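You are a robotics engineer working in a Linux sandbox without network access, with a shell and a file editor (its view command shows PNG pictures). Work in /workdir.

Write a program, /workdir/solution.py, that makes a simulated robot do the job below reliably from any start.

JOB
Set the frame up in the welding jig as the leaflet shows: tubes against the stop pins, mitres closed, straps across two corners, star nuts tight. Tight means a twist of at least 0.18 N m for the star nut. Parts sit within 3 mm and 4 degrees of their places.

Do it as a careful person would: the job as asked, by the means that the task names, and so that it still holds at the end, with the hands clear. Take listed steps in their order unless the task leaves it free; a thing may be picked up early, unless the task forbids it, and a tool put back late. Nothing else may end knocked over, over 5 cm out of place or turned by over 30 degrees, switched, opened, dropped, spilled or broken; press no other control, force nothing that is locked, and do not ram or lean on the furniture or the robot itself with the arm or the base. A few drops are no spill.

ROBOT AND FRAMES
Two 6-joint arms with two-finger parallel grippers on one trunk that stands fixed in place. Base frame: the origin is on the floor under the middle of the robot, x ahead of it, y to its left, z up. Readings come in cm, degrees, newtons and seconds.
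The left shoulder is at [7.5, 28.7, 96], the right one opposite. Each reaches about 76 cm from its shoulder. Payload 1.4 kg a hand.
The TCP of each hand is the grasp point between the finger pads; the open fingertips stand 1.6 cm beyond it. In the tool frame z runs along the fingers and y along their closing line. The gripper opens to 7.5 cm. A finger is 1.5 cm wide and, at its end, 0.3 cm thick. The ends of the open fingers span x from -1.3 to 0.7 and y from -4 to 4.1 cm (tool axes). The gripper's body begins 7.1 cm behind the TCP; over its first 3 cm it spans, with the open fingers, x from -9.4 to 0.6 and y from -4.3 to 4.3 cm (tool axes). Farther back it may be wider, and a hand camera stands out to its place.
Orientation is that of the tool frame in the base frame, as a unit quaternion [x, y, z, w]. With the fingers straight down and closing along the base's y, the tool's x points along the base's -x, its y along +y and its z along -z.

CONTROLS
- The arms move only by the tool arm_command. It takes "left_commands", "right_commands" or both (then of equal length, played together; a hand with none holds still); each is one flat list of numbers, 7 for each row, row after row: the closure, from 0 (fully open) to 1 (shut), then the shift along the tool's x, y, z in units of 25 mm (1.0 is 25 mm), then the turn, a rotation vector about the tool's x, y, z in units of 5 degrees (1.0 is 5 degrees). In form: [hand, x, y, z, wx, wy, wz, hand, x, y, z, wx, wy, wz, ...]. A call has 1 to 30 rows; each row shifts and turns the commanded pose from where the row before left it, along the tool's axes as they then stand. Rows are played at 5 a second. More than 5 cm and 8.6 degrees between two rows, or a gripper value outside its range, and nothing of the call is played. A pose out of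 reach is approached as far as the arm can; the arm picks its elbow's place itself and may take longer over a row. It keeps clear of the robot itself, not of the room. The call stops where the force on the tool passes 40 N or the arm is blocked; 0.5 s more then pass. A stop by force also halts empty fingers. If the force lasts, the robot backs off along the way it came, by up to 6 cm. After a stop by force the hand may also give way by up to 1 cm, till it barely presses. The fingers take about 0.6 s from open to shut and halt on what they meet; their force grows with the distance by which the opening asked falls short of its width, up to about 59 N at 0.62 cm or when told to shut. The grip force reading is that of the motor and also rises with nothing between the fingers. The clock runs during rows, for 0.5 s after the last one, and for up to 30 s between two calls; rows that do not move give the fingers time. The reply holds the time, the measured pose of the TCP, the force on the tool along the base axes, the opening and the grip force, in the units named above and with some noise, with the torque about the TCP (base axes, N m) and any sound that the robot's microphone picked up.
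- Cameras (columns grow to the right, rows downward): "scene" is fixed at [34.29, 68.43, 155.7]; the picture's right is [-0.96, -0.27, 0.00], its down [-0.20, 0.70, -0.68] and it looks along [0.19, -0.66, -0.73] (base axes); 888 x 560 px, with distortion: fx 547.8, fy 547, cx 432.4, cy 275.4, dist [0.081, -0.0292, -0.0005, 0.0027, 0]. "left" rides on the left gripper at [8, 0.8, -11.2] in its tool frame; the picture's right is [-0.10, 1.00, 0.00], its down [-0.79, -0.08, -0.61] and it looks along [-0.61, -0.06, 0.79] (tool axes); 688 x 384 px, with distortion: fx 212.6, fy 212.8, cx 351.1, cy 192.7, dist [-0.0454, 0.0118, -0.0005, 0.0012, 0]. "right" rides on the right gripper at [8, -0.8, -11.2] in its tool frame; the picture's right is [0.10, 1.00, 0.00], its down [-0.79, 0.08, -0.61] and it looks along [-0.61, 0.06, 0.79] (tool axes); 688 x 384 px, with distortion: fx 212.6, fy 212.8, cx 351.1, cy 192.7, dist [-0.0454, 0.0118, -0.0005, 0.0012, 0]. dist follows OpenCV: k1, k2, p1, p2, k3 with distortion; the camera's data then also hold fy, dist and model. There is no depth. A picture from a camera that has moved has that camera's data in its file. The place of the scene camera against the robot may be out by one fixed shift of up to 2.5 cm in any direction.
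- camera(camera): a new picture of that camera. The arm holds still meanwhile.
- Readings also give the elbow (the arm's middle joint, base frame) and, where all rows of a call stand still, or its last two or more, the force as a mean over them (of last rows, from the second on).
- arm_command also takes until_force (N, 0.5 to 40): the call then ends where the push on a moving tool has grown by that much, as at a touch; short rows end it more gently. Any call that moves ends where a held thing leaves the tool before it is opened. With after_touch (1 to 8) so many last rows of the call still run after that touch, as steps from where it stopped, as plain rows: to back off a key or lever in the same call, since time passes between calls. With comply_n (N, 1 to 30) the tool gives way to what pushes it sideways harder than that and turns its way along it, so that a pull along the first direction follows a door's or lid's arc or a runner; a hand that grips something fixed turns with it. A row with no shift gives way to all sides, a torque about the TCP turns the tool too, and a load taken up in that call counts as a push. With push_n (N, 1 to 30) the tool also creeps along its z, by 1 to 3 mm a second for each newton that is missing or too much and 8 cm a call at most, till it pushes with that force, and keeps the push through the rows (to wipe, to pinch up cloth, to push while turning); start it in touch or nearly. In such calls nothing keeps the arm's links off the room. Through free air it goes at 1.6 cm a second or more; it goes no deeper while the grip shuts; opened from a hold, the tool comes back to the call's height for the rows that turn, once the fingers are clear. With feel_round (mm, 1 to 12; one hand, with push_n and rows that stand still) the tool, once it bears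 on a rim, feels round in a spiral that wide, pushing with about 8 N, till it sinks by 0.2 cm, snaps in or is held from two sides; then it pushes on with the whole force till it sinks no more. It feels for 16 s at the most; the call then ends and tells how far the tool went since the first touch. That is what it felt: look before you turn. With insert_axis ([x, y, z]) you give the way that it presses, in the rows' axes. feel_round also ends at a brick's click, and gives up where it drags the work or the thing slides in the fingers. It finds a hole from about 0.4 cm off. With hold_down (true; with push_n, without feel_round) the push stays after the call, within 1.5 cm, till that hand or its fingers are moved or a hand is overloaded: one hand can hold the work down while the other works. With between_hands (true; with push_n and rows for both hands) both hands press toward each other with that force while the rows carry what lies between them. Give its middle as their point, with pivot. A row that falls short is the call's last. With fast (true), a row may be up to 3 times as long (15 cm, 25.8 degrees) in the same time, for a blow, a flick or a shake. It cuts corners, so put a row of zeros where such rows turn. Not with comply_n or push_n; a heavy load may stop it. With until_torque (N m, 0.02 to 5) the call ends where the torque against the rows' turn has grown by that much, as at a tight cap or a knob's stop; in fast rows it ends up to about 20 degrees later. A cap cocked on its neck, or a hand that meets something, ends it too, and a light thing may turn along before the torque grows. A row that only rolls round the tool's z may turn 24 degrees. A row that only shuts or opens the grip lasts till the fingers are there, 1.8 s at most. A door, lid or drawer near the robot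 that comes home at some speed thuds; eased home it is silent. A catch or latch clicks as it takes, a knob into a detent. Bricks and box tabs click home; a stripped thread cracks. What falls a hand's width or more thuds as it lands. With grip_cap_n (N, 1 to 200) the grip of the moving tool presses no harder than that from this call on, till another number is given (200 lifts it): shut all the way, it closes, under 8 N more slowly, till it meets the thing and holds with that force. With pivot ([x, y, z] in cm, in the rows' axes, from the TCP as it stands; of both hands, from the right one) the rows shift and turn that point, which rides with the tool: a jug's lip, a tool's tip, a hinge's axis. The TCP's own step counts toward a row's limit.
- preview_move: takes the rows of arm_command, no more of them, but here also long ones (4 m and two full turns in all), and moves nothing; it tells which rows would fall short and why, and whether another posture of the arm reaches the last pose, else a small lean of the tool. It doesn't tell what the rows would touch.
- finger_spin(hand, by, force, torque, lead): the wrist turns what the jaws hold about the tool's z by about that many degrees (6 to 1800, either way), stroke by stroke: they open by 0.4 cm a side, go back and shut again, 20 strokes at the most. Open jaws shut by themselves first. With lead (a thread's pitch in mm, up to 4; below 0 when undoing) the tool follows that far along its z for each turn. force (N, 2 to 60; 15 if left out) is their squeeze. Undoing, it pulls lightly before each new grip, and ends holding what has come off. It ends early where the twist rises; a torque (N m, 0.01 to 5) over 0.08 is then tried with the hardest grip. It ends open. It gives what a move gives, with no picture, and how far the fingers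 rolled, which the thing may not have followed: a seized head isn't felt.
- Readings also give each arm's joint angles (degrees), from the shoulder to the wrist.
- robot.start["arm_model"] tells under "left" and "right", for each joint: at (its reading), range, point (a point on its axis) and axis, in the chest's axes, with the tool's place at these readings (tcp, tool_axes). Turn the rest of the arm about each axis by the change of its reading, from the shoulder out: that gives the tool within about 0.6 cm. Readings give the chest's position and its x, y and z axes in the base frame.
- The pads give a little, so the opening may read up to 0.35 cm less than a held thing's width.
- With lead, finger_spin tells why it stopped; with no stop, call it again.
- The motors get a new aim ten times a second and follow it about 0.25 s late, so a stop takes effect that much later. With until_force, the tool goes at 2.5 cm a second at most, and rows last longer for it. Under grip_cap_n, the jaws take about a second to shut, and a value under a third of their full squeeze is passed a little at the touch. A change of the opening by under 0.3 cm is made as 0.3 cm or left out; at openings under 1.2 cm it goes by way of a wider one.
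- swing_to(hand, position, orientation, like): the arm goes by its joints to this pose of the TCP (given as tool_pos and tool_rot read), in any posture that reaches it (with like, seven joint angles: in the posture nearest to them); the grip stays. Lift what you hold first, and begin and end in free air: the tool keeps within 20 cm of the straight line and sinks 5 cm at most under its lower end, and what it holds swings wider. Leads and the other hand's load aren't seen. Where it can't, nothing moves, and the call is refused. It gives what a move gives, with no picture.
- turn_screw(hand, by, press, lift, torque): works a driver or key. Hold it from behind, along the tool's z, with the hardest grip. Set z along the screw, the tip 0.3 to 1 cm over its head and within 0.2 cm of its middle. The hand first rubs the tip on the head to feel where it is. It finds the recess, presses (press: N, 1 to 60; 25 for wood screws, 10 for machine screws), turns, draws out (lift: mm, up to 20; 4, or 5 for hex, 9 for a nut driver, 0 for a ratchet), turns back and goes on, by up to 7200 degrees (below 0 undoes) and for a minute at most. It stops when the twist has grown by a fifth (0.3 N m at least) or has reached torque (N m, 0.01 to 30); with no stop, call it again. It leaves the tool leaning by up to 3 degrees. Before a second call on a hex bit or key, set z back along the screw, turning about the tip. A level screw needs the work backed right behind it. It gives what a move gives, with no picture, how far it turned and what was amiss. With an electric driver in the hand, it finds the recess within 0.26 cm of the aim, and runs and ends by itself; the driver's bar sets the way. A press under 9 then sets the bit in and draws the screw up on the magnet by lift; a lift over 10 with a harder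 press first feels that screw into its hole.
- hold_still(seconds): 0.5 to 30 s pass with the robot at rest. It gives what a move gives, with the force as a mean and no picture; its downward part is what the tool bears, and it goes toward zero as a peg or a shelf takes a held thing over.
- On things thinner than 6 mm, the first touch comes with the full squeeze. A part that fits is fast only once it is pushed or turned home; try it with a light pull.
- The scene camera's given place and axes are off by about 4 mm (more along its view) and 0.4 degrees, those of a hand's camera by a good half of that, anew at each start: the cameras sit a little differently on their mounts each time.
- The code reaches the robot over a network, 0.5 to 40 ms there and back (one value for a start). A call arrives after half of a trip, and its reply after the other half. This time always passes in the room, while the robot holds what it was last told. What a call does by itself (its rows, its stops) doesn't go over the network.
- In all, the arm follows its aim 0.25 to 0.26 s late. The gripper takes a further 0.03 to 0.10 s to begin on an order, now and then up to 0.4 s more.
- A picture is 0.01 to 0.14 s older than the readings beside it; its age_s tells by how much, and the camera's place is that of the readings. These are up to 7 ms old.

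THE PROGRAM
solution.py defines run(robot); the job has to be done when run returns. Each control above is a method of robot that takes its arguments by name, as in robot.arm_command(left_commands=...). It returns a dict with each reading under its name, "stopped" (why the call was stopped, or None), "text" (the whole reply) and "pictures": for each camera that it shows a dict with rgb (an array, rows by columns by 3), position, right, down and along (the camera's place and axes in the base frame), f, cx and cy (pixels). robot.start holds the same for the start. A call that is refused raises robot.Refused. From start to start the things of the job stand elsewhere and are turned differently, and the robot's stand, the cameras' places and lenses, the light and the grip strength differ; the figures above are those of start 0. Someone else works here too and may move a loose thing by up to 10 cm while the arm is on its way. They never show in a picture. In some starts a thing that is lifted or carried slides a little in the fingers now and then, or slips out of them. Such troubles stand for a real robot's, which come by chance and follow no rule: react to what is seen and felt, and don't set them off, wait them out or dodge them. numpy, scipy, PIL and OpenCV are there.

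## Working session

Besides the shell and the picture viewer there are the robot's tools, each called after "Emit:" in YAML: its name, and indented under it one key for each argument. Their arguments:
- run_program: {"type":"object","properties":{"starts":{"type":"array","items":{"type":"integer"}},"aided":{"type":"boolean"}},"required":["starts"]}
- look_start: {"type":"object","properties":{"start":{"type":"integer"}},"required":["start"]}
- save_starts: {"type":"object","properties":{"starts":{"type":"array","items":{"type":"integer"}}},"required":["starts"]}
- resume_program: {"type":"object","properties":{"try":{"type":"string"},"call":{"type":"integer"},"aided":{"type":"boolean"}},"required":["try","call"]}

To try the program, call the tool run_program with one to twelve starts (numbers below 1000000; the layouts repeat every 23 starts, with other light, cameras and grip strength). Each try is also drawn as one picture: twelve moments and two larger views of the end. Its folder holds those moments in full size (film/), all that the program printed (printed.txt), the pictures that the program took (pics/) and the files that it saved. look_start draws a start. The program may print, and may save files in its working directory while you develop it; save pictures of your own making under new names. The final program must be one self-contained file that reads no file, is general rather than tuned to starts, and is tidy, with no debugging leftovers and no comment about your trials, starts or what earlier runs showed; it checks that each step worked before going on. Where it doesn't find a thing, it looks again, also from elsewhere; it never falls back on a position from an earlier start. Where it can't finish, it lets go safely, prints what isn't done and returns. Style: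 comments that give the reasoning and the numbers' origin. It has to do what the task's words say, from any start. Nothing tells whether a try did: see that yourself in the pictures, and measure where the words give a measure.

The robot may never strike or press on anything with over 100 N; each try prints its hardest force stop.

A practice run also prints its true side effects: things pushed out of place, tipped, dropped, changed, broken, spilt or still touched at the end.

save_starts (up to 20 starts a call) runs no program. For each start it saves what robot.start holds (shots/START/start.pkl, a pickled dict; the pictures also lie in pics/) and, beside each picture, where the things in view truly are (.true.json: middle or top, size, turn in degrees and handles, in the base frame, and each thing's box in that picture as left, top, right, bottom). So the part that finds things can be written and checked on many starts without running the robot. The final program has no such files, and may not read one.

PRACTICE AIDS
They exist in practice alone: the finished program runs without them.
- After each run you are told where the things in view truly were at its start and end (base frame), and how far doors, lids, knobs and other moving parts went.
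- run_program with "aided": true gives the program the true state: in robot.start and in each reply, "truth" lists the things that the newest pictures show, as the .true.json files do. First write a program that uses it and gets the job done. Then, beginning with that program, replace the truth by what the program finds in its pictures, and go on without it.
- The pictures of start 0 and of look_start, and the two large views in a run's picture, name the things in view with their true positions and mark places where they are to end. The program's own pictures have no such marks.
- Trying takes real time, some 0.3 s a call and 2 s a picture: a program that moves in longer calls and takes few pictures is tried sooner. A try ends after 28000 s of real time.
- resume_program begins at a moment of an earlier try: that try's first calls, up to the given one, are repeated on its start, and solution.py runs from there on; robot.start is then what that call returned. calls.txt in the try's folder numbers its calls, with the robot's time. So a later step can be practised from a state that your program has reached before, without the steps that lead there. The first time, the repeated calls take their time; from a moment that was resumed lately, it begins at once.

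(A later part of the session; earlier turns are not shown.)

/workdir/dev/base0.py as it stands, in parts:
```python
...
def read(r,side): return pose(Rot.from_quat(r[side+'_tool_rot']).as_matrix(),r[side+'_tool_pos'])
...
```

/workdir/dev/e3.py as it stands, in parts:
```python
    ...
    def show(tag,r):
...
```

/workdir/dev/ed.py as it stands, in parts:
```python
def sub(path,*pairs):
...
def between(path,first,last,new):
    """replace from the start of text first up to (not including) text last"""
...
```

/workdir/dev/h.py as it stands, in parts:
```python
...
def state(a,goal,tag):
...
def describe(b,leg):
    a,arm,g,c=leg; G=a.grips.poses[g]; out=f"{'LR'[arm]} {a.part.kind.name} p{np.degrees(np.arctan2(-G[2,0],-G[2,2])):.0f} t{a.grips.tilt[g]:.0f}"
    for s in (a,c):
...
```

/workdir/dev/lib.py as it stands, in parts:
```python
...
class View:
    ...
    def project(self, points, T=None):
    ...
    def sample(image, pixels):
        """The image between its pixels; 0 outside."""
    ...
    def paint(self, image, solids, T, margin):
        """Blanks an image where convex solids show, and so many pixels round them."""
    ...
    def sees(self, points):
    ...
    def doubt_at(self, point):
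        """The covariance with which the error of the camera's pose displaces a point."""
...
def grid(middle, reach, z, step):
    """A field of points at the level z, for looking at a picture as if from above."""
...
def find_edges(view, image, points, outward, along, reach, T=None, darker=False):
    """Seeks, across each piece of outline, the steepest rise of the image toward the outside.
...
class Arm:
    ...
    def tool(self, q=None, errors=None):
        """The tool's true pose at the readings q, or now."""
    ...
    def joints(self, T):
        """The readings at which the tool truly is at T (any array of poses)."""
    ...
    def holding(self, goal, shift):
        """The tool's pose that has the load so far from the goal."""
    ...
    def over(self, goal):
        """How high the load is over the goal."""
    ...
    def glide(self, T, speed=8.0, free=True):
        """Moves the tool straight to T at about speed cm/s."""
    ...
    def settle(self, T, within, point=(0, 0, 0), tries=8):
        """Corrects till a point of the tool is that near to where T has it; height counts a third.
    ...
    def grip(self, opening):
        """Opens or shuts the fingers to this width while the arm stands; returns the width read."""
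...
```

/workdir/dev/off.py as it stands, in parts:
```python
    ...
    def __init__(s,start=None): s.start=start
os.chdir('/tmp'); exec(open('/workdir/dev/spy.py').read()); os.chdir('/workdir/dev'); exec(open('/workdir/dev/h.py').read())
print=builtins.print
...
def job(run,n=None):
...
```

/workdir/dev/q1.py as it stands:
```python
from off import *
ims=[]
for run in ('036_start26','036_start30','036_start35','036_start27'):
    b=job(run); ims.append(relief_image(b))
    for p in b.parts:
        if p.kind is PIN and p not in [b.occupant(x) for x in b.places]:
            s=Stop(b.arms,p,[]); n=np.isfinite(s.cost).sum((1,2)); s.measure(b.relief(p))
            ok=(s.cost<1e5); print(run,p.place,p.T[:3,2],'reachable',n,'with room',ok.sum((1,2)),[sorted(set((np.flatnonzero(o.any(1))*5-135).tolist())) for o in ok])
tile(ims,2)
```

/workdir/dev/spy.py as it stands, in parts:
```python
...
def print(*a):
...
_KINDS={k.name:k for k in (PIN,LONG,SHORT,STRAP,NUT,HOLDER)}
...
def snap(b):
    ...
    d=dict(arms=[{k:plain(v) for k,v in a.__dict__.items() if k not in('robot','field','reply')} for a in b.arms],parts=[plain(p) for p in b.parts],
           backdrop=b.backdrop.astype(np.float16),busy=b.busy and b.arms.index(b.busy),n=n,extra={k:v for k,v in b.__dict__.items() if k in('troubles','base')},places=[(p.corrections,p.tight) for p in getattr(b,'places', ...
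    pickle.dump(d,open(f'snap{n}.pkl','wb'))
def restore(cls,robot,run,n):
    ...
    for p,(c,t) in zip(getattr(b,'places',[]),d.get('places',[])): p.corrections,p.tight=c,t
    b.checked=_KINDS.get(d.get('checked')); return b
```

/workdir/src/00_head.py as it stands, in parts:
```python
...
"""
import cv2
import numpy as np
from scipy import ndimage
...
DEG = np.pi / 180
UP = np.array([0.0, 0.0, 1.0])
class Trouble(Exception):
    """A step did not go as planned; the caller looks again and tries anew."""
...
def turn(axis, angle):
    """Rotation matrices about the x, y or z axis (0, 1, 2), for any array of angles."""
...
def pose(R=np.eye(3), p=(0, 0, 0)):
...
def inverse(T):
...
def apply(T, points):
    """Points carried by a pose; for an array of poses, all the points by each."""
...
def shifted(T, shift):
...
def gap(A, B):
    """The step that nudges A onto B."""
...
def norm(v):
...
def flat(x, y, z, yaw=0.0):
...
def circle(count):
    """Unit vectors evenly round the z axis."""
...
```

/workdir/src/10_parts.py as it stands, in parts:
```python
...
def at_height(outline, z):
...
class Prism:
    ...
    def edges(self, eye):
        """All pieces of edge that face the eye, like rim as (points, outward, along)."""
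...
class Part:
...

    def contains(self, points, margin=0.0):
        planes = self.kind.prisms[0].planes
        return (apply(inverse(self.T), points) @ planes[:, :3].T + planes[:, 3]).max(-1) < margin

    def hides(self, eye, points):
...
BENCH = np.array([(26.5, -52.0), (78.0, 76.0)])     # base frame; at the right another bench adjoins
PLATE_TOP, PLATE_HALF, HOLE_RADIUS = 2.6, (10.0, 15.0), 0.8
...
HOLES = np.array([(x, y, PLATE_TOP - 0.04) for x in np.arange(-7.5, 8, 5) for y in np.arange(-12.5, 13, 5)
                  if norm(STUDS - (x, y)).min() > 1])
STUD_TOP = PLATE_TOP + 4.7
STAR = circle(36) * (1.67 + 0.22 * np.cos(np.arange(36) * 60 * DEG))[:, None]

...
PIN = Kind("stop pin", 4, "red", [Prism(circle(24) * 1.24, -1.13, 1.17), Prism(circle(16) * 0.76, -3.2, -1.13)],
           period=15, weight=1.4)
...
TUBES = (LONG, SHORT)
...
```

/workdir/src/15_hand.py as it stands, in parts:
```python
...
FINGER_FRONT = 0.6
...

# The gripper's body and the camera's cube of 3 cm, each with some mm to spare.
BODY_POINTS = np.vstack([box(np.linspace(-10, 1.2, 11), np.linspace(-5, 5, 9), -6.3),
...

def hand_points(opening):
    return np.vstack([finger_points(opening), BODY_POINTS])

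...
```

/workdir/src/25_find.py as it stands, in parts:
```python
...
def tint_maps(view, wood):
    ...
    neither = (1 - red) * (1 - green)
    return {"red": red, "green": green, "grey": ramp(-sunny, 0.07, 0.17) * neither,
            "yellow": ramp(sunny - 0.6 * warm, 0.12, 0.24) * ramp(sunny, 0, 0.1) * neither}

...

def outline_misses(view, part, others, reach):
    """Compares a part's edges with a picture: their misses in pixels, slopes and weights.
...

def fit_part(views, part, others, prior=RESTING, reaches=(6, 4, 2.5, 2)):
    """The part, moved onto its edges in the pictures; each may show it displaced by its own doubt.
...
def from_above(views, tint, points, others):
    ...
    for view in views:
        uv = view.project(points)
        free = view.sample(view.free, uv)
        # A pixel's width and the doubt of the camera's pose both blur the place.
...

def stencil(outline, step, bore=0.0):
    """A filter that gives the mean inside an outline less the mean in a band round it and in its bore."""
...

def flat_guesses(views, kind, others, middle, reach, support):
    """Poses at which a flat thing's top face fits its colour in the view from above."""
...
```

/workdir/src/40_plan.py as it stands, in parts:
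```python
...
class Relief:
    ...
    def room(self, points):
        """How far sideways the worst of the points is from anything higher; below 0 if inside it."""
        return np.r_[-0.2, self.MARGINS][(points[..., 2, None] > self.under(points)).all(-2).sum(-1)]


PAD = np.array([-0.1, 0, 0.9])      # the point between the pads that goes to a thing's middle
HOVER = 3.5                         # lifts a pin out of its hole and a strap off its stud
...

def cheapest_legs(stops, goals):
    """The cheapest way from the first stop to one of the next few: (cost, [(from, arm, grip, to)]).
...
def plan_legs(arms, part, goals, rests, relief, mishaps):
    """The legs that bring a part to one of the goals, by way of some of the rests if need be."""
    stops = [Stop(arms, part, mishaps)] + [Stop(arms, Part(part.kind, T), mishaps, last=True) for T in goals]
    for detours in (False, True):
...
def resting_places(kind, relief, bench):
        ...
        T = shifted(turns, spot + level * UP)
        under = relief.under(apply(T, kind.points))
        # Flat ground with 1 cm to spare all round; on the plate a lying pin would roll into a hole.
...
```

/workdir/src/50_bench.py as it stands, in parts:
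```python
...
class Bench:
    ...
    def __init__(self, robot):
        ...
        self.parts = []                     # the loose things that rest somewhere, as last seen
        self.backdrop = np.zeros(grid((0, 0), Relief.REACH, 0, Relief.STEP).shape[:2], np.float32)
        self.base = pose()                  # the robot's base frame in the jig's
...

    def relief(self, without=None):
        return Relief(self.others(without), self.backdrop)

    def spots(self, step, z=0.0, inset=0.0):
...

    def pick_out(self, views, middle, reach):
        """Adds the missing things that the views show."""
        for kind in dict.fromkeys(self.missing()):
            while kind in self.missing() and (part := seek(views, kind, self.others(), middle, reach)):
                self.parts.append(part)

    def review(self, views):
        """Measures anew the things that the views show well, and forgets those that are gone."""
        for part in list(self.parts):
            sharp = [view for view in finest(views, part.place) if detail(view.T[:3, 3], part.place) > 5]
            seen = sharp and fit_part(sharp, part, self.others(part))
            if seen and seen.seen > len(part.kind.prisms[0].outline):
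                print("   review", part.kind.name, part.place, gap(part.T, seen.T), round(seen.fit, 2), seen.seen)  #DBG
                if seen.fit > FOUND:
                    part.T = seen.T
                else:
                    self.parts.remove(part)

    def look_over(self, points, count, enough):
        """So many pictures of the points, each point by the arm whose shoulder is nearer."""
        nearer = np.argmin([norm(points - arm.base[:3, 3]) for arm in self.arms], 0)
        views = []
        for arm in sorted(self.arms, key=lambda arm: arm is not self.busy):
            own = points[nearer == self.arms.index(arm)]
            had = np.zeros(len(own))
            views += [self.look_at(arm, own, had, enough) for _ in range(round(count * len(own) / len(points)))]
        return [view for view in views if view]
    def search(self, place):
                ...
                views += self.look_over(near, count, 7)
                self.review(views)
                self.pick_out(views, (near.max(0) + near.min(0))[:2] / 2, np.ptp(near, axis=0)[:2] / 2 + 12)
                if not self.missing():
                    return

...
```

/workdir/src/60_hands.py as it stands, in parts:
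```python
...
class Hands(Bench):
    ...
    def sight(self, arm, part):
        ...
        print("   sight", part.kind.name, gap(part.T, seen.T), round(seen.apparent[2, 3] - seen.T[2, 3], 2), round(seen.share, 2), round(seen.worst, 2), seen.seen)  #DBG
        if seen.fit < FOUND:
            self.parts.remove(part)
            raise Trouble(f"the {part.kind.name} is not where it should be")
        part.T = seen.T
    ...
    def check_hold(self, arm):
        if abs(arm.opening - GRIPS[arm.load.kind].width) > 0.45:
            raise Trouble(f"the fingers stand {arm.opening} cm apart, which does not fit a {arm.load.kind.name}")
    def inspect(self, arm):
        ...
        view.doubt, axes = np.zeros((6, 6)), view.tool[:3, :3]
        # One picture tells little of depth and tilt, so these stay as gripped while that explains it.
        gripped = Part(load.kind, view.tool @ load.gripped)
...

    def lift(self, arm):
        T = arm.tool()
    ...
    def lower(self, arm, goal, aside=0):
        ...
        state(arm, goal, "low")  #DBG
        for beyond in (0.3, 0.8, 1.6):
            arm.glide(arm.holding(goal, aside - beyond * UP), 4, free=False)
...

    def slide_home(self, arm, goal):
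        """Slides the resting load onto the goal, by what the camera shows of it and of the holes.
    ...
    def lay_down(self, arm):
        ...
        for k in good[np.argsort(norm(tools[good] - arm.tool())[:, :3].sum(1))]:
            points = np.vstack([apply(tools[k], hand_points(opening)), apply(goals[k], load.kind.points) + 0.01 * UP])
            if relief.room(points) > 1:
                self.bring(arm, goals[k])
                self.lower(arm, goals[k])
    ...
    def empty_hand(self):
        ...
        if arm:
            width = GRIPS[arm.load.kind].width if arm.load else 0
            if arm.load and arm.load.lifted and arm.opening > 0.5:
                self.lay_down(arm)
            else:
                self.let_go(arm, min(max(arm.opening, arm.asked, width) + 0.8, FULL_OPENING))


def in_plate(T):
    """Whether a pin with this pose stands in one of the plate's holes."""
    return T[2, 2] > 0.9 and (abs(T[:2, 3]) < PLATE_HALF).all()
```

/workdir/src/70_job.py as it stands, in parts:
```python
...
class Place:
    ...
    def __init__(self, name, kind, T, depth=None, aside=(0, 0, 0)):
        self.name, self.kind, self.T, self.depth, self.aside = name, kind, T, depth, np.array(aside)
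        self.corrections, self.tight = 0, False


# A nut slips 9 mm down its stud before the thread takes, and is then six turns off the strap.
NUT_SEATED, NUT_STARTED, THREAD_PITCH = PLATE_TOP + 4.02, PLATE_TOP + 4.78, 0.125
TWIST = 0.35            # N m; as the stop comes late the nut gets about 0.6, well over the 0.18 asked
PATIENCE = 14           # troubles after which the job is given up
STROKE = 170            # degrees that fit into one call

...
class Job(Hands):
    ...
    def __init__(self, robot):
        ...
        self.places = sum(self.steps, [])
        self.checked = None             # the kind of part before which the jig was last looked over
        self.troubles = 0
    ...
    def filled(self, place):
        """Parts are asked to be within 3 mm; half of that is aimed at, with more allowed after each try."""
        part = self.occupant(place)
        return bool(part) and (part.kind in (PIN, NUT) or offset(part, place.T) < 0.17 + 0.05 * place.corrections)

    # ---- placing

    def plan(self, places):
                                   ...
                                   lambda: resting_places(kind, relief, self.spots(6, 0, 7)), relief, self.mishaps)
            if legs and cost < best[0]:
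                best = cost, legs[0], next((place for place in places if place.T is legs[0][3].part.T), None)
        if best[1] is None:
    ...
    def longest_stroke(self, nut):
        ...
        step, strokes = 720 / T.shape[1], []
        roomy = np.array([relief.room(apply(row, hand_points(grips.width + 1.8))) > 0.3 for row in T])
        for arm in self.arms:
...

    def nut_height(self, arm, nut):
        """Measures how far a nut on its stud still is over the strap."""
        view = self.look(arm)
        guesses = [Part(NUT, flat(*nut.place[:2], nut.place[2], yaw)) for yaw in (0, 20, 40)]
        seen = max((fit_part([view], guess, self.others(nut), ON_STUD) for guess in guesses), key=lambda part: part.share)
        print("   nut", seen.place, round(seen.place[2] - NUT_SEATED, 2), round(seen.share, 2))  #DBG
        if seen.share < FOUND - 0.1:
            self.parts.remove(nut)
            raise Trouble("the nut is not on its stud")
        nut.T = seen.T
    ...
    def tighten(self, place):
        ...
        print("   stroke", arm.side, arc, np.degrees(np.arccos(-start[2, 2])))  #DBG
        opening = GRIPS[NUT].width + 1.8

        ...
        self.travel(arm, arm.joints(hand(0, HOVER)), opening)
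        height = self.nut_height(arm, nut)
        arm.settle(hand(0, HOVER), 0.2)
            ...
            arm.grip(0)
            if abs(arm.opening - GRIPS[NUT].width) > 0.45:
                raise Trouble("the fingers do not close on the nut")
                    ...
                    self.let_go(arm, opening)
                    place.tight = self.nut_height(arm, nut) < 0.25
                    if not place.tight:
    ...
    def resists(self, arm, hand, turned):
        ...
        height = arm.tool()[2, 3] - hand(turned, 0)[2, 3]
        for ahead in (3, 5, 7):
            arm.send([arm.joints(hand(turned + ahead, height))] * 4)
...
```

```bash
cd /workdir/dev; python3 - <<'E'
from ed import *
# ---- parts
sub('10_parts.py','''    def contains(self, points, margin=0.0):
        planes = self.kind.prisms[0].planes
        return (apply(inverse(self.T), points) @ planes[:, :3].T + planes[:, 3]).max(-1) < margin
''','''    def distance(self, points):
        """How far the points lie outside the part's first prism; below 0 inside it."""
        planes = self.kind.prisms[0].planes
        return (apply(inverse(self.T), points) @ planes[:, :3].T + planes[:, 3]).max(-1)
''')
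between('15_hand.py',"# The gripper's body and the camera",'def hand_points','''# The gripper's body, and the camera, which sits at (8, -11.2) and looks 37.6 degrees toward
# the fingers.  Their lowest edges were felt out on the bench with the hand leaning both ways.
BODY_POINTS = np.vstack([box(np.linspace(-10.2, 1.2, 11), np.linspace(-5, 5, 9), -6.3),
                         box((-10.2, 1.2), np.linspace(-5, 5, 9), (-8, -10)),
                         box(np.linspace(-1.8, 1.8, 4), np.linspace(-2.6, 2.6, 5), (-2.2, -0.9, 0.4, 1.6))
                         @ turn(1, 37.6) + (8, 0, -11.2)])


''')
# ---- finding
sub('25_find.py','''    return {"red": red, "green": green, "grey": ramp(-sunny, 0.07, 0.17) * neither,
''','''    return {"red": red, "green": green, "grey": ramp(-sunny, 0.07, 0.17) * neither, "light": np.log(view.grey + 8),
''')
between('25_find.py','def outline_misses','def fit_part','''def seam_widths(view, faces, outward):
    """The widths of the seams that end at these points, from the light that they swallow.

    A seam is about 70 % dark.  It counts as wide where there is no tube on both sides of it.
    """
    across = np.arange(-0.7, 0.51, 0.05)
    shade = view.sample(view.grey, view.project(faces[:, None] + across[:, None] * outward[:, None])) + 1
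    swallowed = (1 - shade / np.linspace(shade[:, 0], shade[:, -1], len(across), axis=1)).sum(1) * 0.05
    return np.where(abs(np.log(shade[:, 0] / shade[:, -1])) < 0.25, np.maximum(swallowed / 0.7, 0), 1)


def outline_misses(view, part, others, reach):
    """Compares a part's edges with a picture: their misses in pixels, slopes and weights.

    Of flat things only the top face counts, as their sides mirror the bench.  An edge counts
    where the part's own colour lies just inside it.
    """
    kind, camera = part.kind, inverse(part.T) @ view.T
    pieces = [prism.edges(camera[:3, 3]) for prism in kind.prisms] if kind is PIN else [kind.prisms[0].rim, kind.circles]
    points, outward, along = np.concatenate(pieces, 1)
    world, away = apply(part.T, points), outward @ part.T[:3, :3].T
    # At a mitre, a tube ends where the dark gap begins, not where the next tube does.
    tubes = [other for other in others if other.kind in TUBES and kind in TUBES]
    apart, beyond = (np.min([np.full(len(world), 9)] + [tube.distance(world + out * away - 0.5 * UP) for tube in tubes], 0)
                     for out in (0, 0.7))
    seen = in_sight(view, world, others + [part] * (kind is PIN)) & ((beyond < 0) | (apart > 0.4))
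    if not seen.any():
        return np.zeros(0), np.zeros((0, 6)), np.zeros(0)
    coloured, mitre = (np.arange(len(points)) < pieces[0].shape[1])[seen], beyond[seen] < 0
    faces, world, away = (world + apart[:, None] * away)[seen], world[seen], away[seen]
    found, normal, rise = find_edges(view, view.rgb, points[seen], outward[seen], along[seen], reach, camera, mitre)
    if mitre.any():                 # a closed mitre shows no edge at all
        seam = seam_widths(view, faces, away)
        closed = mitre & (seam < 0.15)
        found[closed], rise[closed] = view.project(faces - seam[:, None] * away)[closed], 5
    own = view.sample(view.tints[kind.tint], found - 2 * normal)
    weight = ramp(rise, 1.5, 5) * np.where(coloured, own, 1 - own if kind is PIN else 1)
    misses = ((view.project(world + 0.01 * np.eye(4, 3, -1)[:, None]) - found) * normal).sum(-1)
    slope = (misses[1:] - misses[0]).T / 0.01
    return misses[0], np.c_[slope, np.cross(world - part.place, slope) * DEG], weight


def freedom(shift, spin, axes=np.eye(3), pivot=np.zeros(3)):
    """The information of a prior with these spreads along and about three axes through a pivot."""
    A = np.kron(np.eye(2), axes.T)
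    A[:3, 3:] = axes.T @ np.cross(np.eye(3), pivot).T * DEG
    return A.T @ np.diag(1 / np.r_[shift, spin] ** 2.0) @ A


# A thing that is there has a fit of 0.4 to 0.95, and where it has gone the fit is under 0.2.
FOUND, STILL_THERE = 0.38, 0.27
RESTING = freedom((1.5, 1.5, 0.01), (0.05, 0.05, 15))
TUMBLED = freedom((1.5, 1.5, 1), (12, 12, 15))
ON_STUD = freedom((0.03, 0.03, 0.4), (0.3, 0.3, 15))


''')
between('25_find.py','        uv = view.project(points)\n        free =','def stencil','''        uv, shown, free = view.project(points), view.tints[tint].copy(), view.free.copy()
        for other in others:
            solid, camera = [other.kind.prisms[0].corners], inverse(other.T) @ view.T
            if other.kind is PLATE and points[0, 0, 2] < PLATE_TOP:     # it hides what is lower
                view.paint(free, solid, camera, 1)
            elif other.kind is not PLATE and other.kind.tint == tint:   # what is known must not be found again
                view.paint(shown, solid, camera, 1)
        # A pixel's width and the doubt of the camera's pose both blur the place.
        blur = 1 / np.clip(detail(view.T[:3, 3], points), 0.01, 8) ** 2 + np.trace(view.doubt_at(points.mean((0, 1)))) / 3
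        weight = view.sample(free, uv) / blur
        total, weights = total + weight * view.sample(shown, uv), weights + weight
    return (total / weights).astype(np.float32)


''')
between('25_find.py','def flat_guesses',None,'''def over_plate(points, margin=0.0):
    return (abs(points[..., :2]) < np.add(PLATE_HALF, margin)).all(-1)


def flat_spots(views, kind, others, middle, reach, support):
    """Level poses on a support of some height at which a flat thing's top face fits its colour."""
    points = grid(middle, reach, support + kind.top - kind.bottom, 0.25)
    shown, yaws = from_above(views, kind.tint, points, others), np.arange(0, kind.period, 3)
    if kind.tint == "grey":
        near = over_plate(points, 2.5)
        if points[0, 0, 2] > PLATE_TOP and near.any():      # the plate is grey too, but darker than a tube
            light = from_above(views, "light", points, [])
            shown[near] *= ramp(abs(light - np.median(light[near])), 0.1, 0.35)[near]
        shown -= cv2.morphologyEx(shown, cv2.MORPH_OPEN, np.ones((25, 25)))     # floor and leaflet are over 6 cm broad
    outline = at_height(kind.prisms[0].outline, 0)
    scores = np.array([cv2.filter2D(shown, -1, stencil((outline @ turn(2, yaw).T)[:, :2], 0.25, kind.bore),
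                                    borderType=cv2.BORDER_REPLICATE) for yaw in yaws])
    return [flat(*points[cell][:2], support - kind.bottom, yaws[scores[:, cell[0], cell[1]].argmax()] + flip)
            for cell in peaks(scores.max(0), 0.3, 4) for flip in ((0, 180) if kind.period == 360 else (0,))]


def flat_guesses(views, kind, others, middle, reach, dropped):
    """Poses of a flat thing with their priors: on the bench, and once dropped also on or against other things."""
    guesses = [(T, RESTING) for T in flat_spots(views, kind, others, middle, reach, 0)]
    for support in (1.3, PLATE_TOP, PLATE_TOP + 2) * dropped:
        for T in flat_spots(views, kind, others, middle, reach, support):
            guesses += [(T, RESTING)] * bool(support >= PLATE_TOP and over_plate(T[:3, 3]))
            guesses += [(T @ pose(turn(1, pitch)), TUMBLED) for pitch in (-12, 0, 12)]
    return guesses


def pin_guesses(views, others, middle, reach):
    """Poses of a pin under the reddest places, with their priors."""
    def slanted(slant, step):
        return list(turn(2, np.arange(0, 360, step)) @ turn(1, slant))

    upright, fallen = [np.eye(3)], slanted(90, 30) + [turn(1, 180)]
    disc, guesses, reddest = stencil(circle(16)[:, :2] * 1.2, 0.25).clip(-0.004), [], []
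    # What the pin rests on, and its head's height there.
    for ground, z, turns in ((None, 1.24, fallen), (None, 3.2, upright), (HOLDER, 3.7, upright + fallen),
                             (PLATE, PLATE_TOP + 1.2, upright + fallen), (PLATE, PLATE_TOP + 3.2, upright)):
        points = grid(middle, reach, z, 0.25)
        score = cv2.filter2D(from_above(views, "red", points, others), -1, disc)
        reddest += [(score[cell], points[cell]) for cell in peaks(score, 0.35, 1)]
        for other in others:
            if other.kind in (HOLDER, PLATE):
                inside = other.distance(points * (1, 1, 0) + UP) < -0.5
                score *= inside if other.kind is ground else ~inside
        if ground in (None, *(other.kind for other in others)):
            guesses += [(pose(R, points[cell]), RESTING) for cell in peaks(score, 0.35, 2) for R in turns]
    for _, place in sorted(reddest, key=lambda entry: -entry[0])[:2]:
        guesses += [(pose(R, place), TUMBLED) for slant in (25, 55, 85) for R in slanted(slant, 60)]
    return guesses


def finest(views, place):
    """The four views that show a place in most detail."""
    return sorted((view for view in views if view.sees(place[None])[0]), key=lambda view: -detail(view.T[:3, 3], place))[:4]


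def plausible(part, prior, others):
    """Whether a thing can be at this pose."""
    if any(other.kind is not STUD and other.distance(part.place) < 0 for other in others):
        return False
    if prior is TUMBLED:            # it is clearly aslant and not in the bench
        return part.T[2, 2] < np.cos(3 * DEG) and apply(part.T, part.kind.points)[:, 2].min() > -0.4
    sunk = part.kind is PIN and part.T[2, 2] > 0.9 and over_plate(part.place) and part.place[2] < PLATE_TOP + 2
    return not sunk or norm(HOLES[:, :2] - part.place[:2]).min() < 0.3


def seek(views, kind, others, guesses):
    """The best fitting thing of a kind that any of the guesses leads to; or None."""
    def merit(entry):               # more freedom always fits a little better
        return entry[0].fit - 0.12 * (entry[1] is TUMBLED)

    found = [(Part(kind, T), prior, finest(views, T[:3, 3])) for T, prior in guesses]
    for reaches, keep in (((6, 3), 5), ((3, 2, 2), 1)):
        found = [(fit_part(best, part, others, prior, (10, 7) * (prior is TUMBLED and keep > 1) + reaches), prior, best)
                 for part, prior, best in found if best]
        found = sorted((entry for entry in found if plausible(*entry[:2], others)), key=merit, reverse=True)[:keep]
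    least = FOUND if kind in (PIN, NUT) else 0.5         # long straight edges are everywhere, but easy to see
    return found[0][0] if found and found[0][0].fit > least else None
''')
# ---- planning
between('40_plan.py','PAD = np.array','def cheapest_legs','''    def bears(self, points, level):
        """Whether the ground is at this level under all the points, with nothing higher within 1 cm."""
        return (abs(self.under(points)[..., [0, 4]] - level) < 0.01).all((-1, -2))


PAD = np.array([-0.1, 0, 0.9])      # the point between the pads that goes to a thing's middle
HOVER = 3.5                         # lifts a pin out of its hole and a strap off its stud

# The fingers close across the thing's y, at (x, 0, z).  They may pitch about that line (above 0
# with the camera low), tilt sideways, and stay so much shallower than they could go.
Grip = namedtuple("Grip", "width pitch tilt x z shallow cost", defaults=(0,) * 6)


class Grips:
    """The ways to hold a kind of thing; the fingertips stay spare cm over its underside.

    A flat thing rolls in a tilted grip till it is square to the pads, and is then held shallowly.
    """

    def __init__(self, kind, spare, ways, period=None):
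        rolls = (0, 180) if kind.period == 360 else (0,)
        self.width, pitch, self.tilt, x, z, shallow, self.cost, roll = np.array([
            (*way, roll) for way in ways for roll in rolls]).T
        self.rolls = (self.tilt != 0) & (kind is not PIN)
        self.spare, self.alike = spare, pose(turn(2, np.arange(0, 360, period or kind.period)))

        def poses(tilt):
            R = turn(0, tilt) @ turn(1, 180 - pitch)
            return pose(turn(2, roll)) @ pose(R, np.c_[x, 0 * x, z] - R @ PAD)

        self.taking, self.holding = (poses(self.tilt), shallow), (poses(self.tilt * ~self.rolls), shallow + 0.5 * self.rolls)

    def tools(self, part, taking=True):
        """The tool's poses for every grip and like turn of a part, and how far the ground raised each."""
        poses, shallow = self.taking if taking else self.holding
        T = part.T @ self.alike @ poses[:, None]
        floor = apply(part.T, part.kind.prisms[0].corners)[:, 2].min() + self.spare
        tips = apply(T, box((FINGER[0, 1], FINGER_FRONT), 0, FINGERTIP))[..., 2].min(-1)
        raised = np.maximum(floor - tips + abs(T[..., 2, 1]) * (self.width[:, None] / 2 + 0.6), 0)
        return shifted(T, (raised + shallow[:, None])[..., None] * UP), raised


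def tilted(width, places):
    """Grips that only serve to fetch a far thing nearer."""
    return [Grip(width, pitch, tilt, x, cost=(tilt / 25) ** 2) for pitch in PITCHES
            for tilt in (-33, -26, -18, -9, 9, 18, 26, 33) for x in places]


PITCHES = range(-30, 60, 10)
GRIPS = {
    # A lying pin can also be fetched by its two ends.
    PIN: Grips(PIN, 0.3, [Grip(2.48, pitch) for pitch in range(-135, 136, 5)]
               + [Grip(2.48, pitch, shallow=0.6, cost=0.5) for pitch in range(-60, 61, 5)]
               + [Grip(4.4, tilt=tilt, z=-1, cost=0.4) for tilt in (-90, 90)]),
    # Held 4 cm off its middle, a long tube shows the camera one of its ends.
    LONG: Grips(LONG, 0.35, [Grip(2, pitch, x=x, cost=abs(x + 4) / 15) for pitch in PITCHES
                             for x in (2, -1, -2.5, -4, -6)] + tilted(2, (4, 0, -4, -7))),
    # The finger has to pass between two stop pins, so the short tube's grips lie close together.
    SHORT: Grips(SHORT, 0.35, [Grip(2, pitch, x=x, shallow=shallow, cost=shallow / 4 + abs(x) / 20) for pitch in PITCHES
                               for x in (-2, -1, -0.6, -0.3, 0, 0.3, 0.6, 1, 2) for shallow in (0, 0.55)]
                 + tilted(2, (-3, 0, 3))),
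    STRAP: Grips(STRAP, 0.15, [Grip(2.15, pitch, x=x, cost=abs(x) / 10) for pitch in PITCHES
                               for x in (-3.5, -2.5, -1.2, 0, 1.2, 2.5, 3.5)]
                 + [grip for grip in tilted(2.15, (-3, 0, 3)) if abs(grip.tilt) < 20]),
    # The pads bridge the star's notches, so it is gripped like a disc.
    NUT: Grips(NUT, -0.3, [Grip(NUT_WIDTH, pitch) for pitch in range(-45, 60, 5)], period=6),
}


class Stop:
    """A pose at which a part rests on its way, with the cost of each arm's grips on it there."""

    def __init__(self, arms, part, mishaps, first=False, last=False):
        self.part, self.grips, self.room = part, GRIPS[part.kind], None
        self.tools, raised = self.grips.tools(part, first)
        lean = np.degrees(np.arccos(np.clip(-self.tools[..., 2, 2], -1, 1)))
        # Raised any farther, the fingertips would not get past the middle of a pin or the edge of a tube.
        possible = raised < (0.45 if not first else 0.8 if part.kind is PIN else 1.1)
        possible &= (lean < 66) & ~(self.grips.rolls & last)[:, None]
        self.cost = np.full((len(arms),) + lean.shape, np.inf)
        T = self.tools[possible]
        for cost, arm in zip(self.cost, arms):
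            play = np.minimum(arm.play(T), arm.play(shifted(T, HOVER * UP)) + 1)
            cost[possible] = np.where(play > 2, 0.6 * ramp(-play, -9, -2) ** 2, np.inf)
        self.cost += 0.3 * (lean / 45) ** 2 + self.grips.cost[:, None] / 2 + 3 * np.maximum(raised - 0.3, 0)
        for arm, T in mishaps:          # what has failed here is shunned, and so is all within 25 degrees of it
            if norm(T[:3, 3] - part.place) < 8:
                alike = (self.tools[..., :3, :3] * T[:3, :3]).sum((-1, -2)) > 1 + 2 * np.cos(25 * DEG)
                self.cost[arms.index(arm)] += 0.7 * alike

    def measure(self, relief):
        """Adds the cost of tight room, for fingers that stand 3 mm off the part."""
        self.room = np.full(self.cost.shape[1:], -0.2)
        for width in np.unique(self.grips.width):
            chosen = np.isfinite(self.cost).any(0) & (self.grips.width == width)[:, None]
            self.room[chosen] = relief.room(apply(self.tools[chosen], hand_points(width + 0.6)))
        self.cost += np.interp(self.room, (-0.2, 0, 0.2, 0.4, 0.6, 1.0), (1e6, 1.5, 0.7, 0.35, 0.15, 0))

    def opening(self, grip, like):
        """How wide the fingers open here: from 3 mm to 8 mm off the part, as the room allows."""
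        return self.grips.width[grip] + np.clip(0.3 + self.room[grip, like], 0.6, 1.6)


''')
s=open('/workdir/src/40_plan.py').read().replace("sum(-1)]\n\n\n    def bears","sum(-1)]\n\n    def bears"); open('/workdir/src/40_plan.py','w').write(s)
sub('40_plan.py','[Stop(arms, part, mishaps)] + [Stop','[Stop(arms, part, mishaps, first=True)] + [Stop')
between('40_plan.py','        under = relief.under(apply(T, kind.points))',None,'''        # On the plate a lying pin would roll into a hole.
        if level == 0 or (abs(level - PLATE_TOP) < 0.01 and kind is not PIN):
            places += list(T[relief.bears(apply(T, kind.points), level)])
    return places
''')
sub('00_head.py','import cv2\n','from collections import namedtuple\n\nimport cv2\n')
sub('10_parts.py','STAR = circle','NUT_WIDTH = 3.75\nSTAR = circle')
# ---- bench
sub('50_bench.py','''        self.backdrop = np.zeros(''','''        self.likely = []                    # where else they may be, as (kind, pose, prior)
        self.dropped = set()                # the kinds of which one may have fallen
        self.backdrop = np.zeros(''','''    def relief(self, without=None):
        return Relief(self.others(without), self.backdrop)
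''','''    def forget(self, part):
        self.parts.remove(part)
        self.likely.append((part.kind, part.T, RESTING))

    def relief(self, without=None):
        """The bench as it is now.  Its outer 3 cm count as sunken, so that nothing is put there."""
        outside = abs(apply(inverse(self.base), grid((0, 0), Relief.REACH, 0, Relief.STEP))[..., :2] - BENCH.mean(0))
        sunken = (outside > np.ptp(BENCH, axis=0) / 2 - 3).any(-1) & (self.backdrop == 0)
        return Relief(self.others(without), self.backdrop - np.float32(0.05) * sunken)
''')
between('50_bench.py','    def pick_out(self','    def look_over','''    def pick_out(self, views, middle, reach):
        """Adds the missing things that the views show."""
        for kind in dict.fromkeys(self.missing()):
            while kind in self.missing():
                others = self.others()
                guesses = (pin_guesses(views, others, middle, reach) if kind is PIN else
                           flat_guesses(views, kind, others, middle, reach, kind in self.dropped))
                part = seek(views, kind, others, guesses + [guess[1:] for guess in self.likely if guess[0] is kind])
                if part is None:
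                    break
                print("   found", kind.name, part.place, part.T[:3, 2], round(part.fit, 2))  #DBG
                self.parts.append(part)

    def review(self, views):
        """Measures anew the things that the views show well, and forgets those that are gone."""
        for part in list(self.parts):
            sharp = [view for view in finest(views, part.place) if detail(view.T[:3, 3], part.place) > 5]
            seen = sharp and fit_part(sharp, part, self.others(part))
            if seen and seen.seen > len(part.kind.prisms[0].outline):
                print("   review", part.kind.name, part.place, gap(part.T, seen.T), round(seen.fit, 2), seen.seen)  #DBG
                if seen.fit > STILL_THERE:
                    part.T = seen.T
                else:
                    self.forget(part)

''')
sub('50_bench.py','''                self.review(views)
                self.pick_out(views, (near''','''                self.review(views)
                if reach > 13:          # what does not lie flat near by may have been knocked anywhere
                    self.dropped |= set(self.missing())
                self.pick_out(views, (near''')
# ---- hands
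sub('60_hands.py','''        if seen.fit < FOUND:
            self.parts.remove(part)
''','''        if seen.fit < STILL_THERE:
            self.forget(part)
''','''        if abs(arm.opening - GRIPS[arm.load.kind].width) > 0.45:''','''        if abs(arm.opening - arm.load.width) > 0.45:''',
'''            width = GRIPS[arm.load.kind].width if arm.load else 0
            if arm.load and arm.load.lifted and arm.opening > 0.5:
                self.lay_down(arm)
            else:
                self.let_go(arm, min(max(arm.opening, arm.asked, width) + 0.8, FULL_OPENING))
''','''            load = arm.load
            if load and load.lifted and arm.grip(0) > 0.5:
                return self.lay_down(arm)
            if load:
                self.dropped.add(load.kind)
            self.let_go(arm, min(max(arm.opening, arm.asked, load.width if load else 0) + 0.8, FULL_OPENING))
''')
between('60_hands.py','        # One picture tells little of depth','    def lift(self','''        # One picture tells little of depth and tilt, so these stay near how it was gripped.  Only
        # a flat thing shows well enough how it has sagged about the closing line.
        gripped = Part(load.kind, view.tool @ load.gripped)
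        prior = freedom((0.1, 0.03, load.depth_doubt), (0.4, 0.6 if load.kind in (PIN, NUT) else 2, 0.4), axes,
                        apply(view.tool, PAD) - gripped.place)
        seen = fit_part([view], gripped, [], prior, (4, 2.5, 2) if load.kind in (PIN, NUT) else (7, 4, 2.5, 2))
        print("   inspect", gap(load.gripped, inverse(view.tool) @ seen.T), round(seen.share, 2), round(seen.worst, 2), seen.seen, arm.opening)  #DBG
        load.T = inverse(view.tool) @ seen.T

    def grasp(self, arm, stop, grip):
        """Goes to a resting part and shuts the fingers on it."""
        part, grips = stop.part, stop.grips
        like = stop.cost[self.arms.index(arm), grip].argmin()
        self.travel(arm, arm.joints(shifted(stop.tools[grip, like], HOVER * UP)), stop.opening(grip, like))
        seen = self.sight(arm, part)
        T = grips.tools(seen)[0][grip, like]
        arm.settle(shifted(T, HOVER * UP), 0.2)
        arm.glide(T, 5)
        arm.settle(T, 0.15, tries=3)
        print("   at grip", gap(T, arm.tool()))  #DBG
        if arm.tool()[2, 3] - T[2, 3] > 0.5:
            raise Trouble(f"the fingers do not get down beside the {part.kind.name}")
        if abs(T[2, 1]) > 0.2:          # tilted fingers go deepest if the lower one slides on the ground
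            arm.glide(shifted(T, -0.5 * UP), 3, free=False)
        arm.grip(0)
        print("   gripped", gap(T, arm.tool()), arm.opening, arm.reply[arm.side + "_gripper_force"])  #DBG
        self.forget(part)
        held = inverse(arm.tool()) @ seen.T
        if grips.rolls[grip]:           # it rolls about the top edge that the upper finger has caught
            held = shifted(held @ pose(turn(0, np.degrees(np.arctan(held[1, 2] / held[1, 1])))), abs(T[2, 1]) * UP)
        held[1, 3] -= apply(held, grips.middle[grip])[1]
        load = arm.load = Part(part.kind, held)
        load.gripped, load.width, load.lifted = held, grips.width[grip], False
        load.depth_doubt = 0.25 if abs(T[2, 1]) > 0.1 else 0.07
        self.check_hold(arm)

''')
sub('40_plan.py','''        self.rolls = (self.tilt''','''        self.middle, self.rolls = np.c_[x, 0 * x, z], (self.tilt''','pose(R, np.c_[x, 0 * x, z] - R @ PAD)','pose(R, self.middle - R @ PAD)')
sub('60_hands.py',"held[1, 3] -= apply(held, grips.middle[grip])[1]","held[1, 3] -= apply(held, grips.middle[grip] * UP)[1]")
between('60_hands.py','        for beyond in (0.3, 0.8, 1.6):','    def slide_home','''        for beyond in (0.3, 0.9):
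            arm.glide(arm.holding(goal, aside - beyond * UP), 4, free=False)
            state(arm, goal, "seat")  #DBG
            if arm.over(goal) < 0.2:
                break
        if arm.over(goal) > 0.7:        # the lowest thing that it could have met is 1 cm high
            raise Trouble(f"the {arm.load.kind.name} does not come to rest where it should")
        arm.load.lifted = False

''')
sub('60_hands.py','''            points = np.vstack([apply(tools[k], hand_points(opening)), apply(goals[k], load.kind.points) + 0.01 * UP])
            if relief.room(points) > 1:
''','''            hand = apply(shifted(tools[k], 0.5 * UP), hand_points(opening))
            if relief.bears(apply(goals[k], load.kind.points), 0) and relief.room(hand) > 0.5:
''','''    return T[2, 2] > 0.9 and (abs(T[:2, 3]) < PLATE_HALF).all()''','''    return T[2, 2] > 0.9 and over_plate(T[:3, 3])''')
# ---- job
sub('70_job.py','''        self.corrections, self.tight = 0, False
''','''        self.corrections, self.tight = 0, False

    def guesses(self):
        """The poses, with their priors, from which a part that is here will be found."""
        if self.kind is not NUT:
            return [(self.T, RESTING)]
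        return [(flat(*self.T[:2, 3], z, yaw), ON_STUD) for z in np.linspace(NUT_SEATED, NUT_STARTED, 3) for yaw in (0, 20, 40)]
''','''        self.checked = None  ''','''        self.likely = [(place.kind, *guess) for place in self.places for guess in place.guesses()]
        self.checked = None  ''',
'''        part = self.occupant(place)
        return bool(part) and (part.kind in (PIN, NUT) or offset(part, place.T) < 0.17 + 0.05 * place.corrections)
''','''        part = self.occupant(place)
        covered = place.kind in TUBES and any(self.occupant(strap) for strap in self.steps[-2])
        return bool(part) and (part.kind in (PIN, NUT) or offset(part, place.T) < 0.17 + 0.05 * place.corrections + 0.1 * covered)
''','''            if legs and cost < best[0]:
''','''            cost -= 3 * over_plate(part.place)      # there it may be in the way of another
            if legs and cost < best[0]:
''','grips.width + 1.8','NUT_WIDTH + 1.8','opening = GRIPS[NUT].width + 1.8','opening = NUT_WIDTH + 1.8','abs(arm.opening - GRIPS[NUT].width)','abs(arm.opening - NUT_WIDTH)',
'''    def nut_height(self, arm, nut):''','''    def nut_height(self, arm, nut, place):''',
'''        guesses = [Part(NUT, flat(*nut.place[:2], nut.place[2], yaw)) for yaw in (0, 20, 40)]
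        seen = max((fit_part([view], guess, self.others(nut), ON_STUD) for guess in guesses), key=lambda part: part.share)
''','''        seen = max((fit_part([view], Part(NUT, T), self.others(nut), prior) for T, prior in place.guesses()),
                   key=lambda part: part.share)
''','''        if seen.share < FOUND - 0.1:
            self.parts.remove(nut)
''','''        if seen.share < STILL_THERE:
            self.forget(nut)
''','height = self.nut_height(arm, nut)','height = self.nut_height(arm, nut, place)','place.tight = self.nut_height(arm, nut) <','place.tight = self.nut_height(arm, nut, place) <',
'for ahead in (3, 5, 7):','for ahead in range(3, 16, 2):')
sub('/workdir/dev/h.py',"G=a.grips.poses[g]","G=a.grips.taking[0][g]")
sub('/workdir/dev/spy.py',"if k in('troubles','base')}","if k in('troubles','base')},likely=[(k.name,T) for k,T,p in b.likely if p is RESTING],dropped=[k.name for k in b.dropped]",
"    b.checked=_KINDS","    b.likely+=[(_KINDS[k],T,RESTING) for k,T in d.get('likely',[])[10:]]; b.dropped={_KINDS[k] for k in d.get('dropped',[])}\n    b.checked=_KINDS")
E
grep -n "contains" ../src/*.py; ./build.sh dev/h.py dev/j.py; sed -i 's/s=Stop(b.arms,p,\[\])/s=Stop(b.arms,p,[],True)/; s/,\[sorted.*$/,s.cost.min())/' q1.py; cat >> q1.py <<'E'
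import time
for run in ('036_start26','036_start30','036_start35'):
    b=job(run); t=time.time()
    leg,place=b.plan([x for x in b.steps[0] if not b.filled(x)]); print(describe(b,leg),place and place.name,round(time.time()-t,1))
E
python3 q1.py
```

```text
036_start26 [21.49 -8.52  3.2 ] [ 0. -0.  1.] reachable [32 27] with room [8 6] 0.4967178454573608
036_start30 [ 19.54 -24.53   3.18] [-0.01 -0.01  1.  ] reachable [ 0 16] with room [0 0] 1000000.5504043751
036_start30 [-0.6   8.54  3.8 ] [ 0.39 -0.92  0.  ] reachable [105   0] with room [5 0] 0.20000430622792736
036_start35 [15.88 -5.19  1.24] [0.52 0.85 0.  ] reachable [26  4] with room [18  2] 0.6008748115114029
036_start27 [-2.89 11.84  3.8 ] [0. 0. 1.] reachable [641   0] with room [478   0] 8.254296538507271e-10
L stop pin p50 t0 [21.49 -8.52  3.2 ] lean50 j6 r2.2 [-2.5 12.5  3.8] lean50 j28 r1.4 stop pin at (-2.5, 12.5) 0.1
L stop pin p0 t-90 [-0.6   8.54  3.8 ] lean0 j10 r1.0 [-18.79 -28.94   1.24] lean0 j15 r2.2 None 3.9
L stop pin p0 t90 [15.88 -5.19  1.24] lean30 j4 r2.2 [-12.32  22.95   1.24] lean0 j53 r1.4 None 2.6
```

```bash
cd /workdir; ls; wc -l src/*; ls dev | head -100; ls runs | tail -30
```

```text
__pycache__
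dev
pics
runs
shots
solution.py
src
start0
   113 src/00_head.py
   121 src/10_parts.py
    54 src/15_hand.py
   224 src/20_view.py
   248 src/25_find.py
   286 src/30_arm.py
   192 src/40_plan.py
   218 src/50_bench.py
   224 src/60_hands.py
   265 src/70_job.py
     7 src/90_run.py
  1952 total
a1.py
a10.py
a2.py
a3.py
a4.py
a5.py
a6.py
a7.py
a8.py
a9.py
b1.py
b2.py
b3.py
b4.py
base0.py
build.sh
c1.py
c2.py
c3.py
c4.py
cal0.pkl
cal23.pkl
e1.py
e2.py
e3.py
e4.py
e5.py
e6.py
e7.py
e8.py
e9.py
ed.py
f1.py
f2.py
g1.py
g2.py
g3.py
g4.py
g5.py
h.py
j.py
jr.py
k1.py
k2.py
k3.py
k4.py
k5.py
kin0.py
layouts.pkl
layouts2.pkl
lib.py
m.py
n1.py
n2.py
n3.py
off.py
p0.py
p1.py
p2.py
q1.py
r1.py
res.sh
s1.py
s2.py
s3.py
s4.py
s5.py
s6.py
s7.py
s8.py
show.py
spy.py
t1.py
t2.py
t3.py
u1.py
v0.py
w1.py
026_start14
027_start11
028_start15
028_start17
028_start9
029_start11
030_start11
031_start11
032_start11
033_start11
034_start11
035_start0
035_start1
035_start17
035_start2
035_start6
035_start8
036_start23
036_start24
036_start26
036_start27
036_start28
036_start29
036_start30
036_start31
036_start32
036_start33
036_start35
036_start36
037_start7
```

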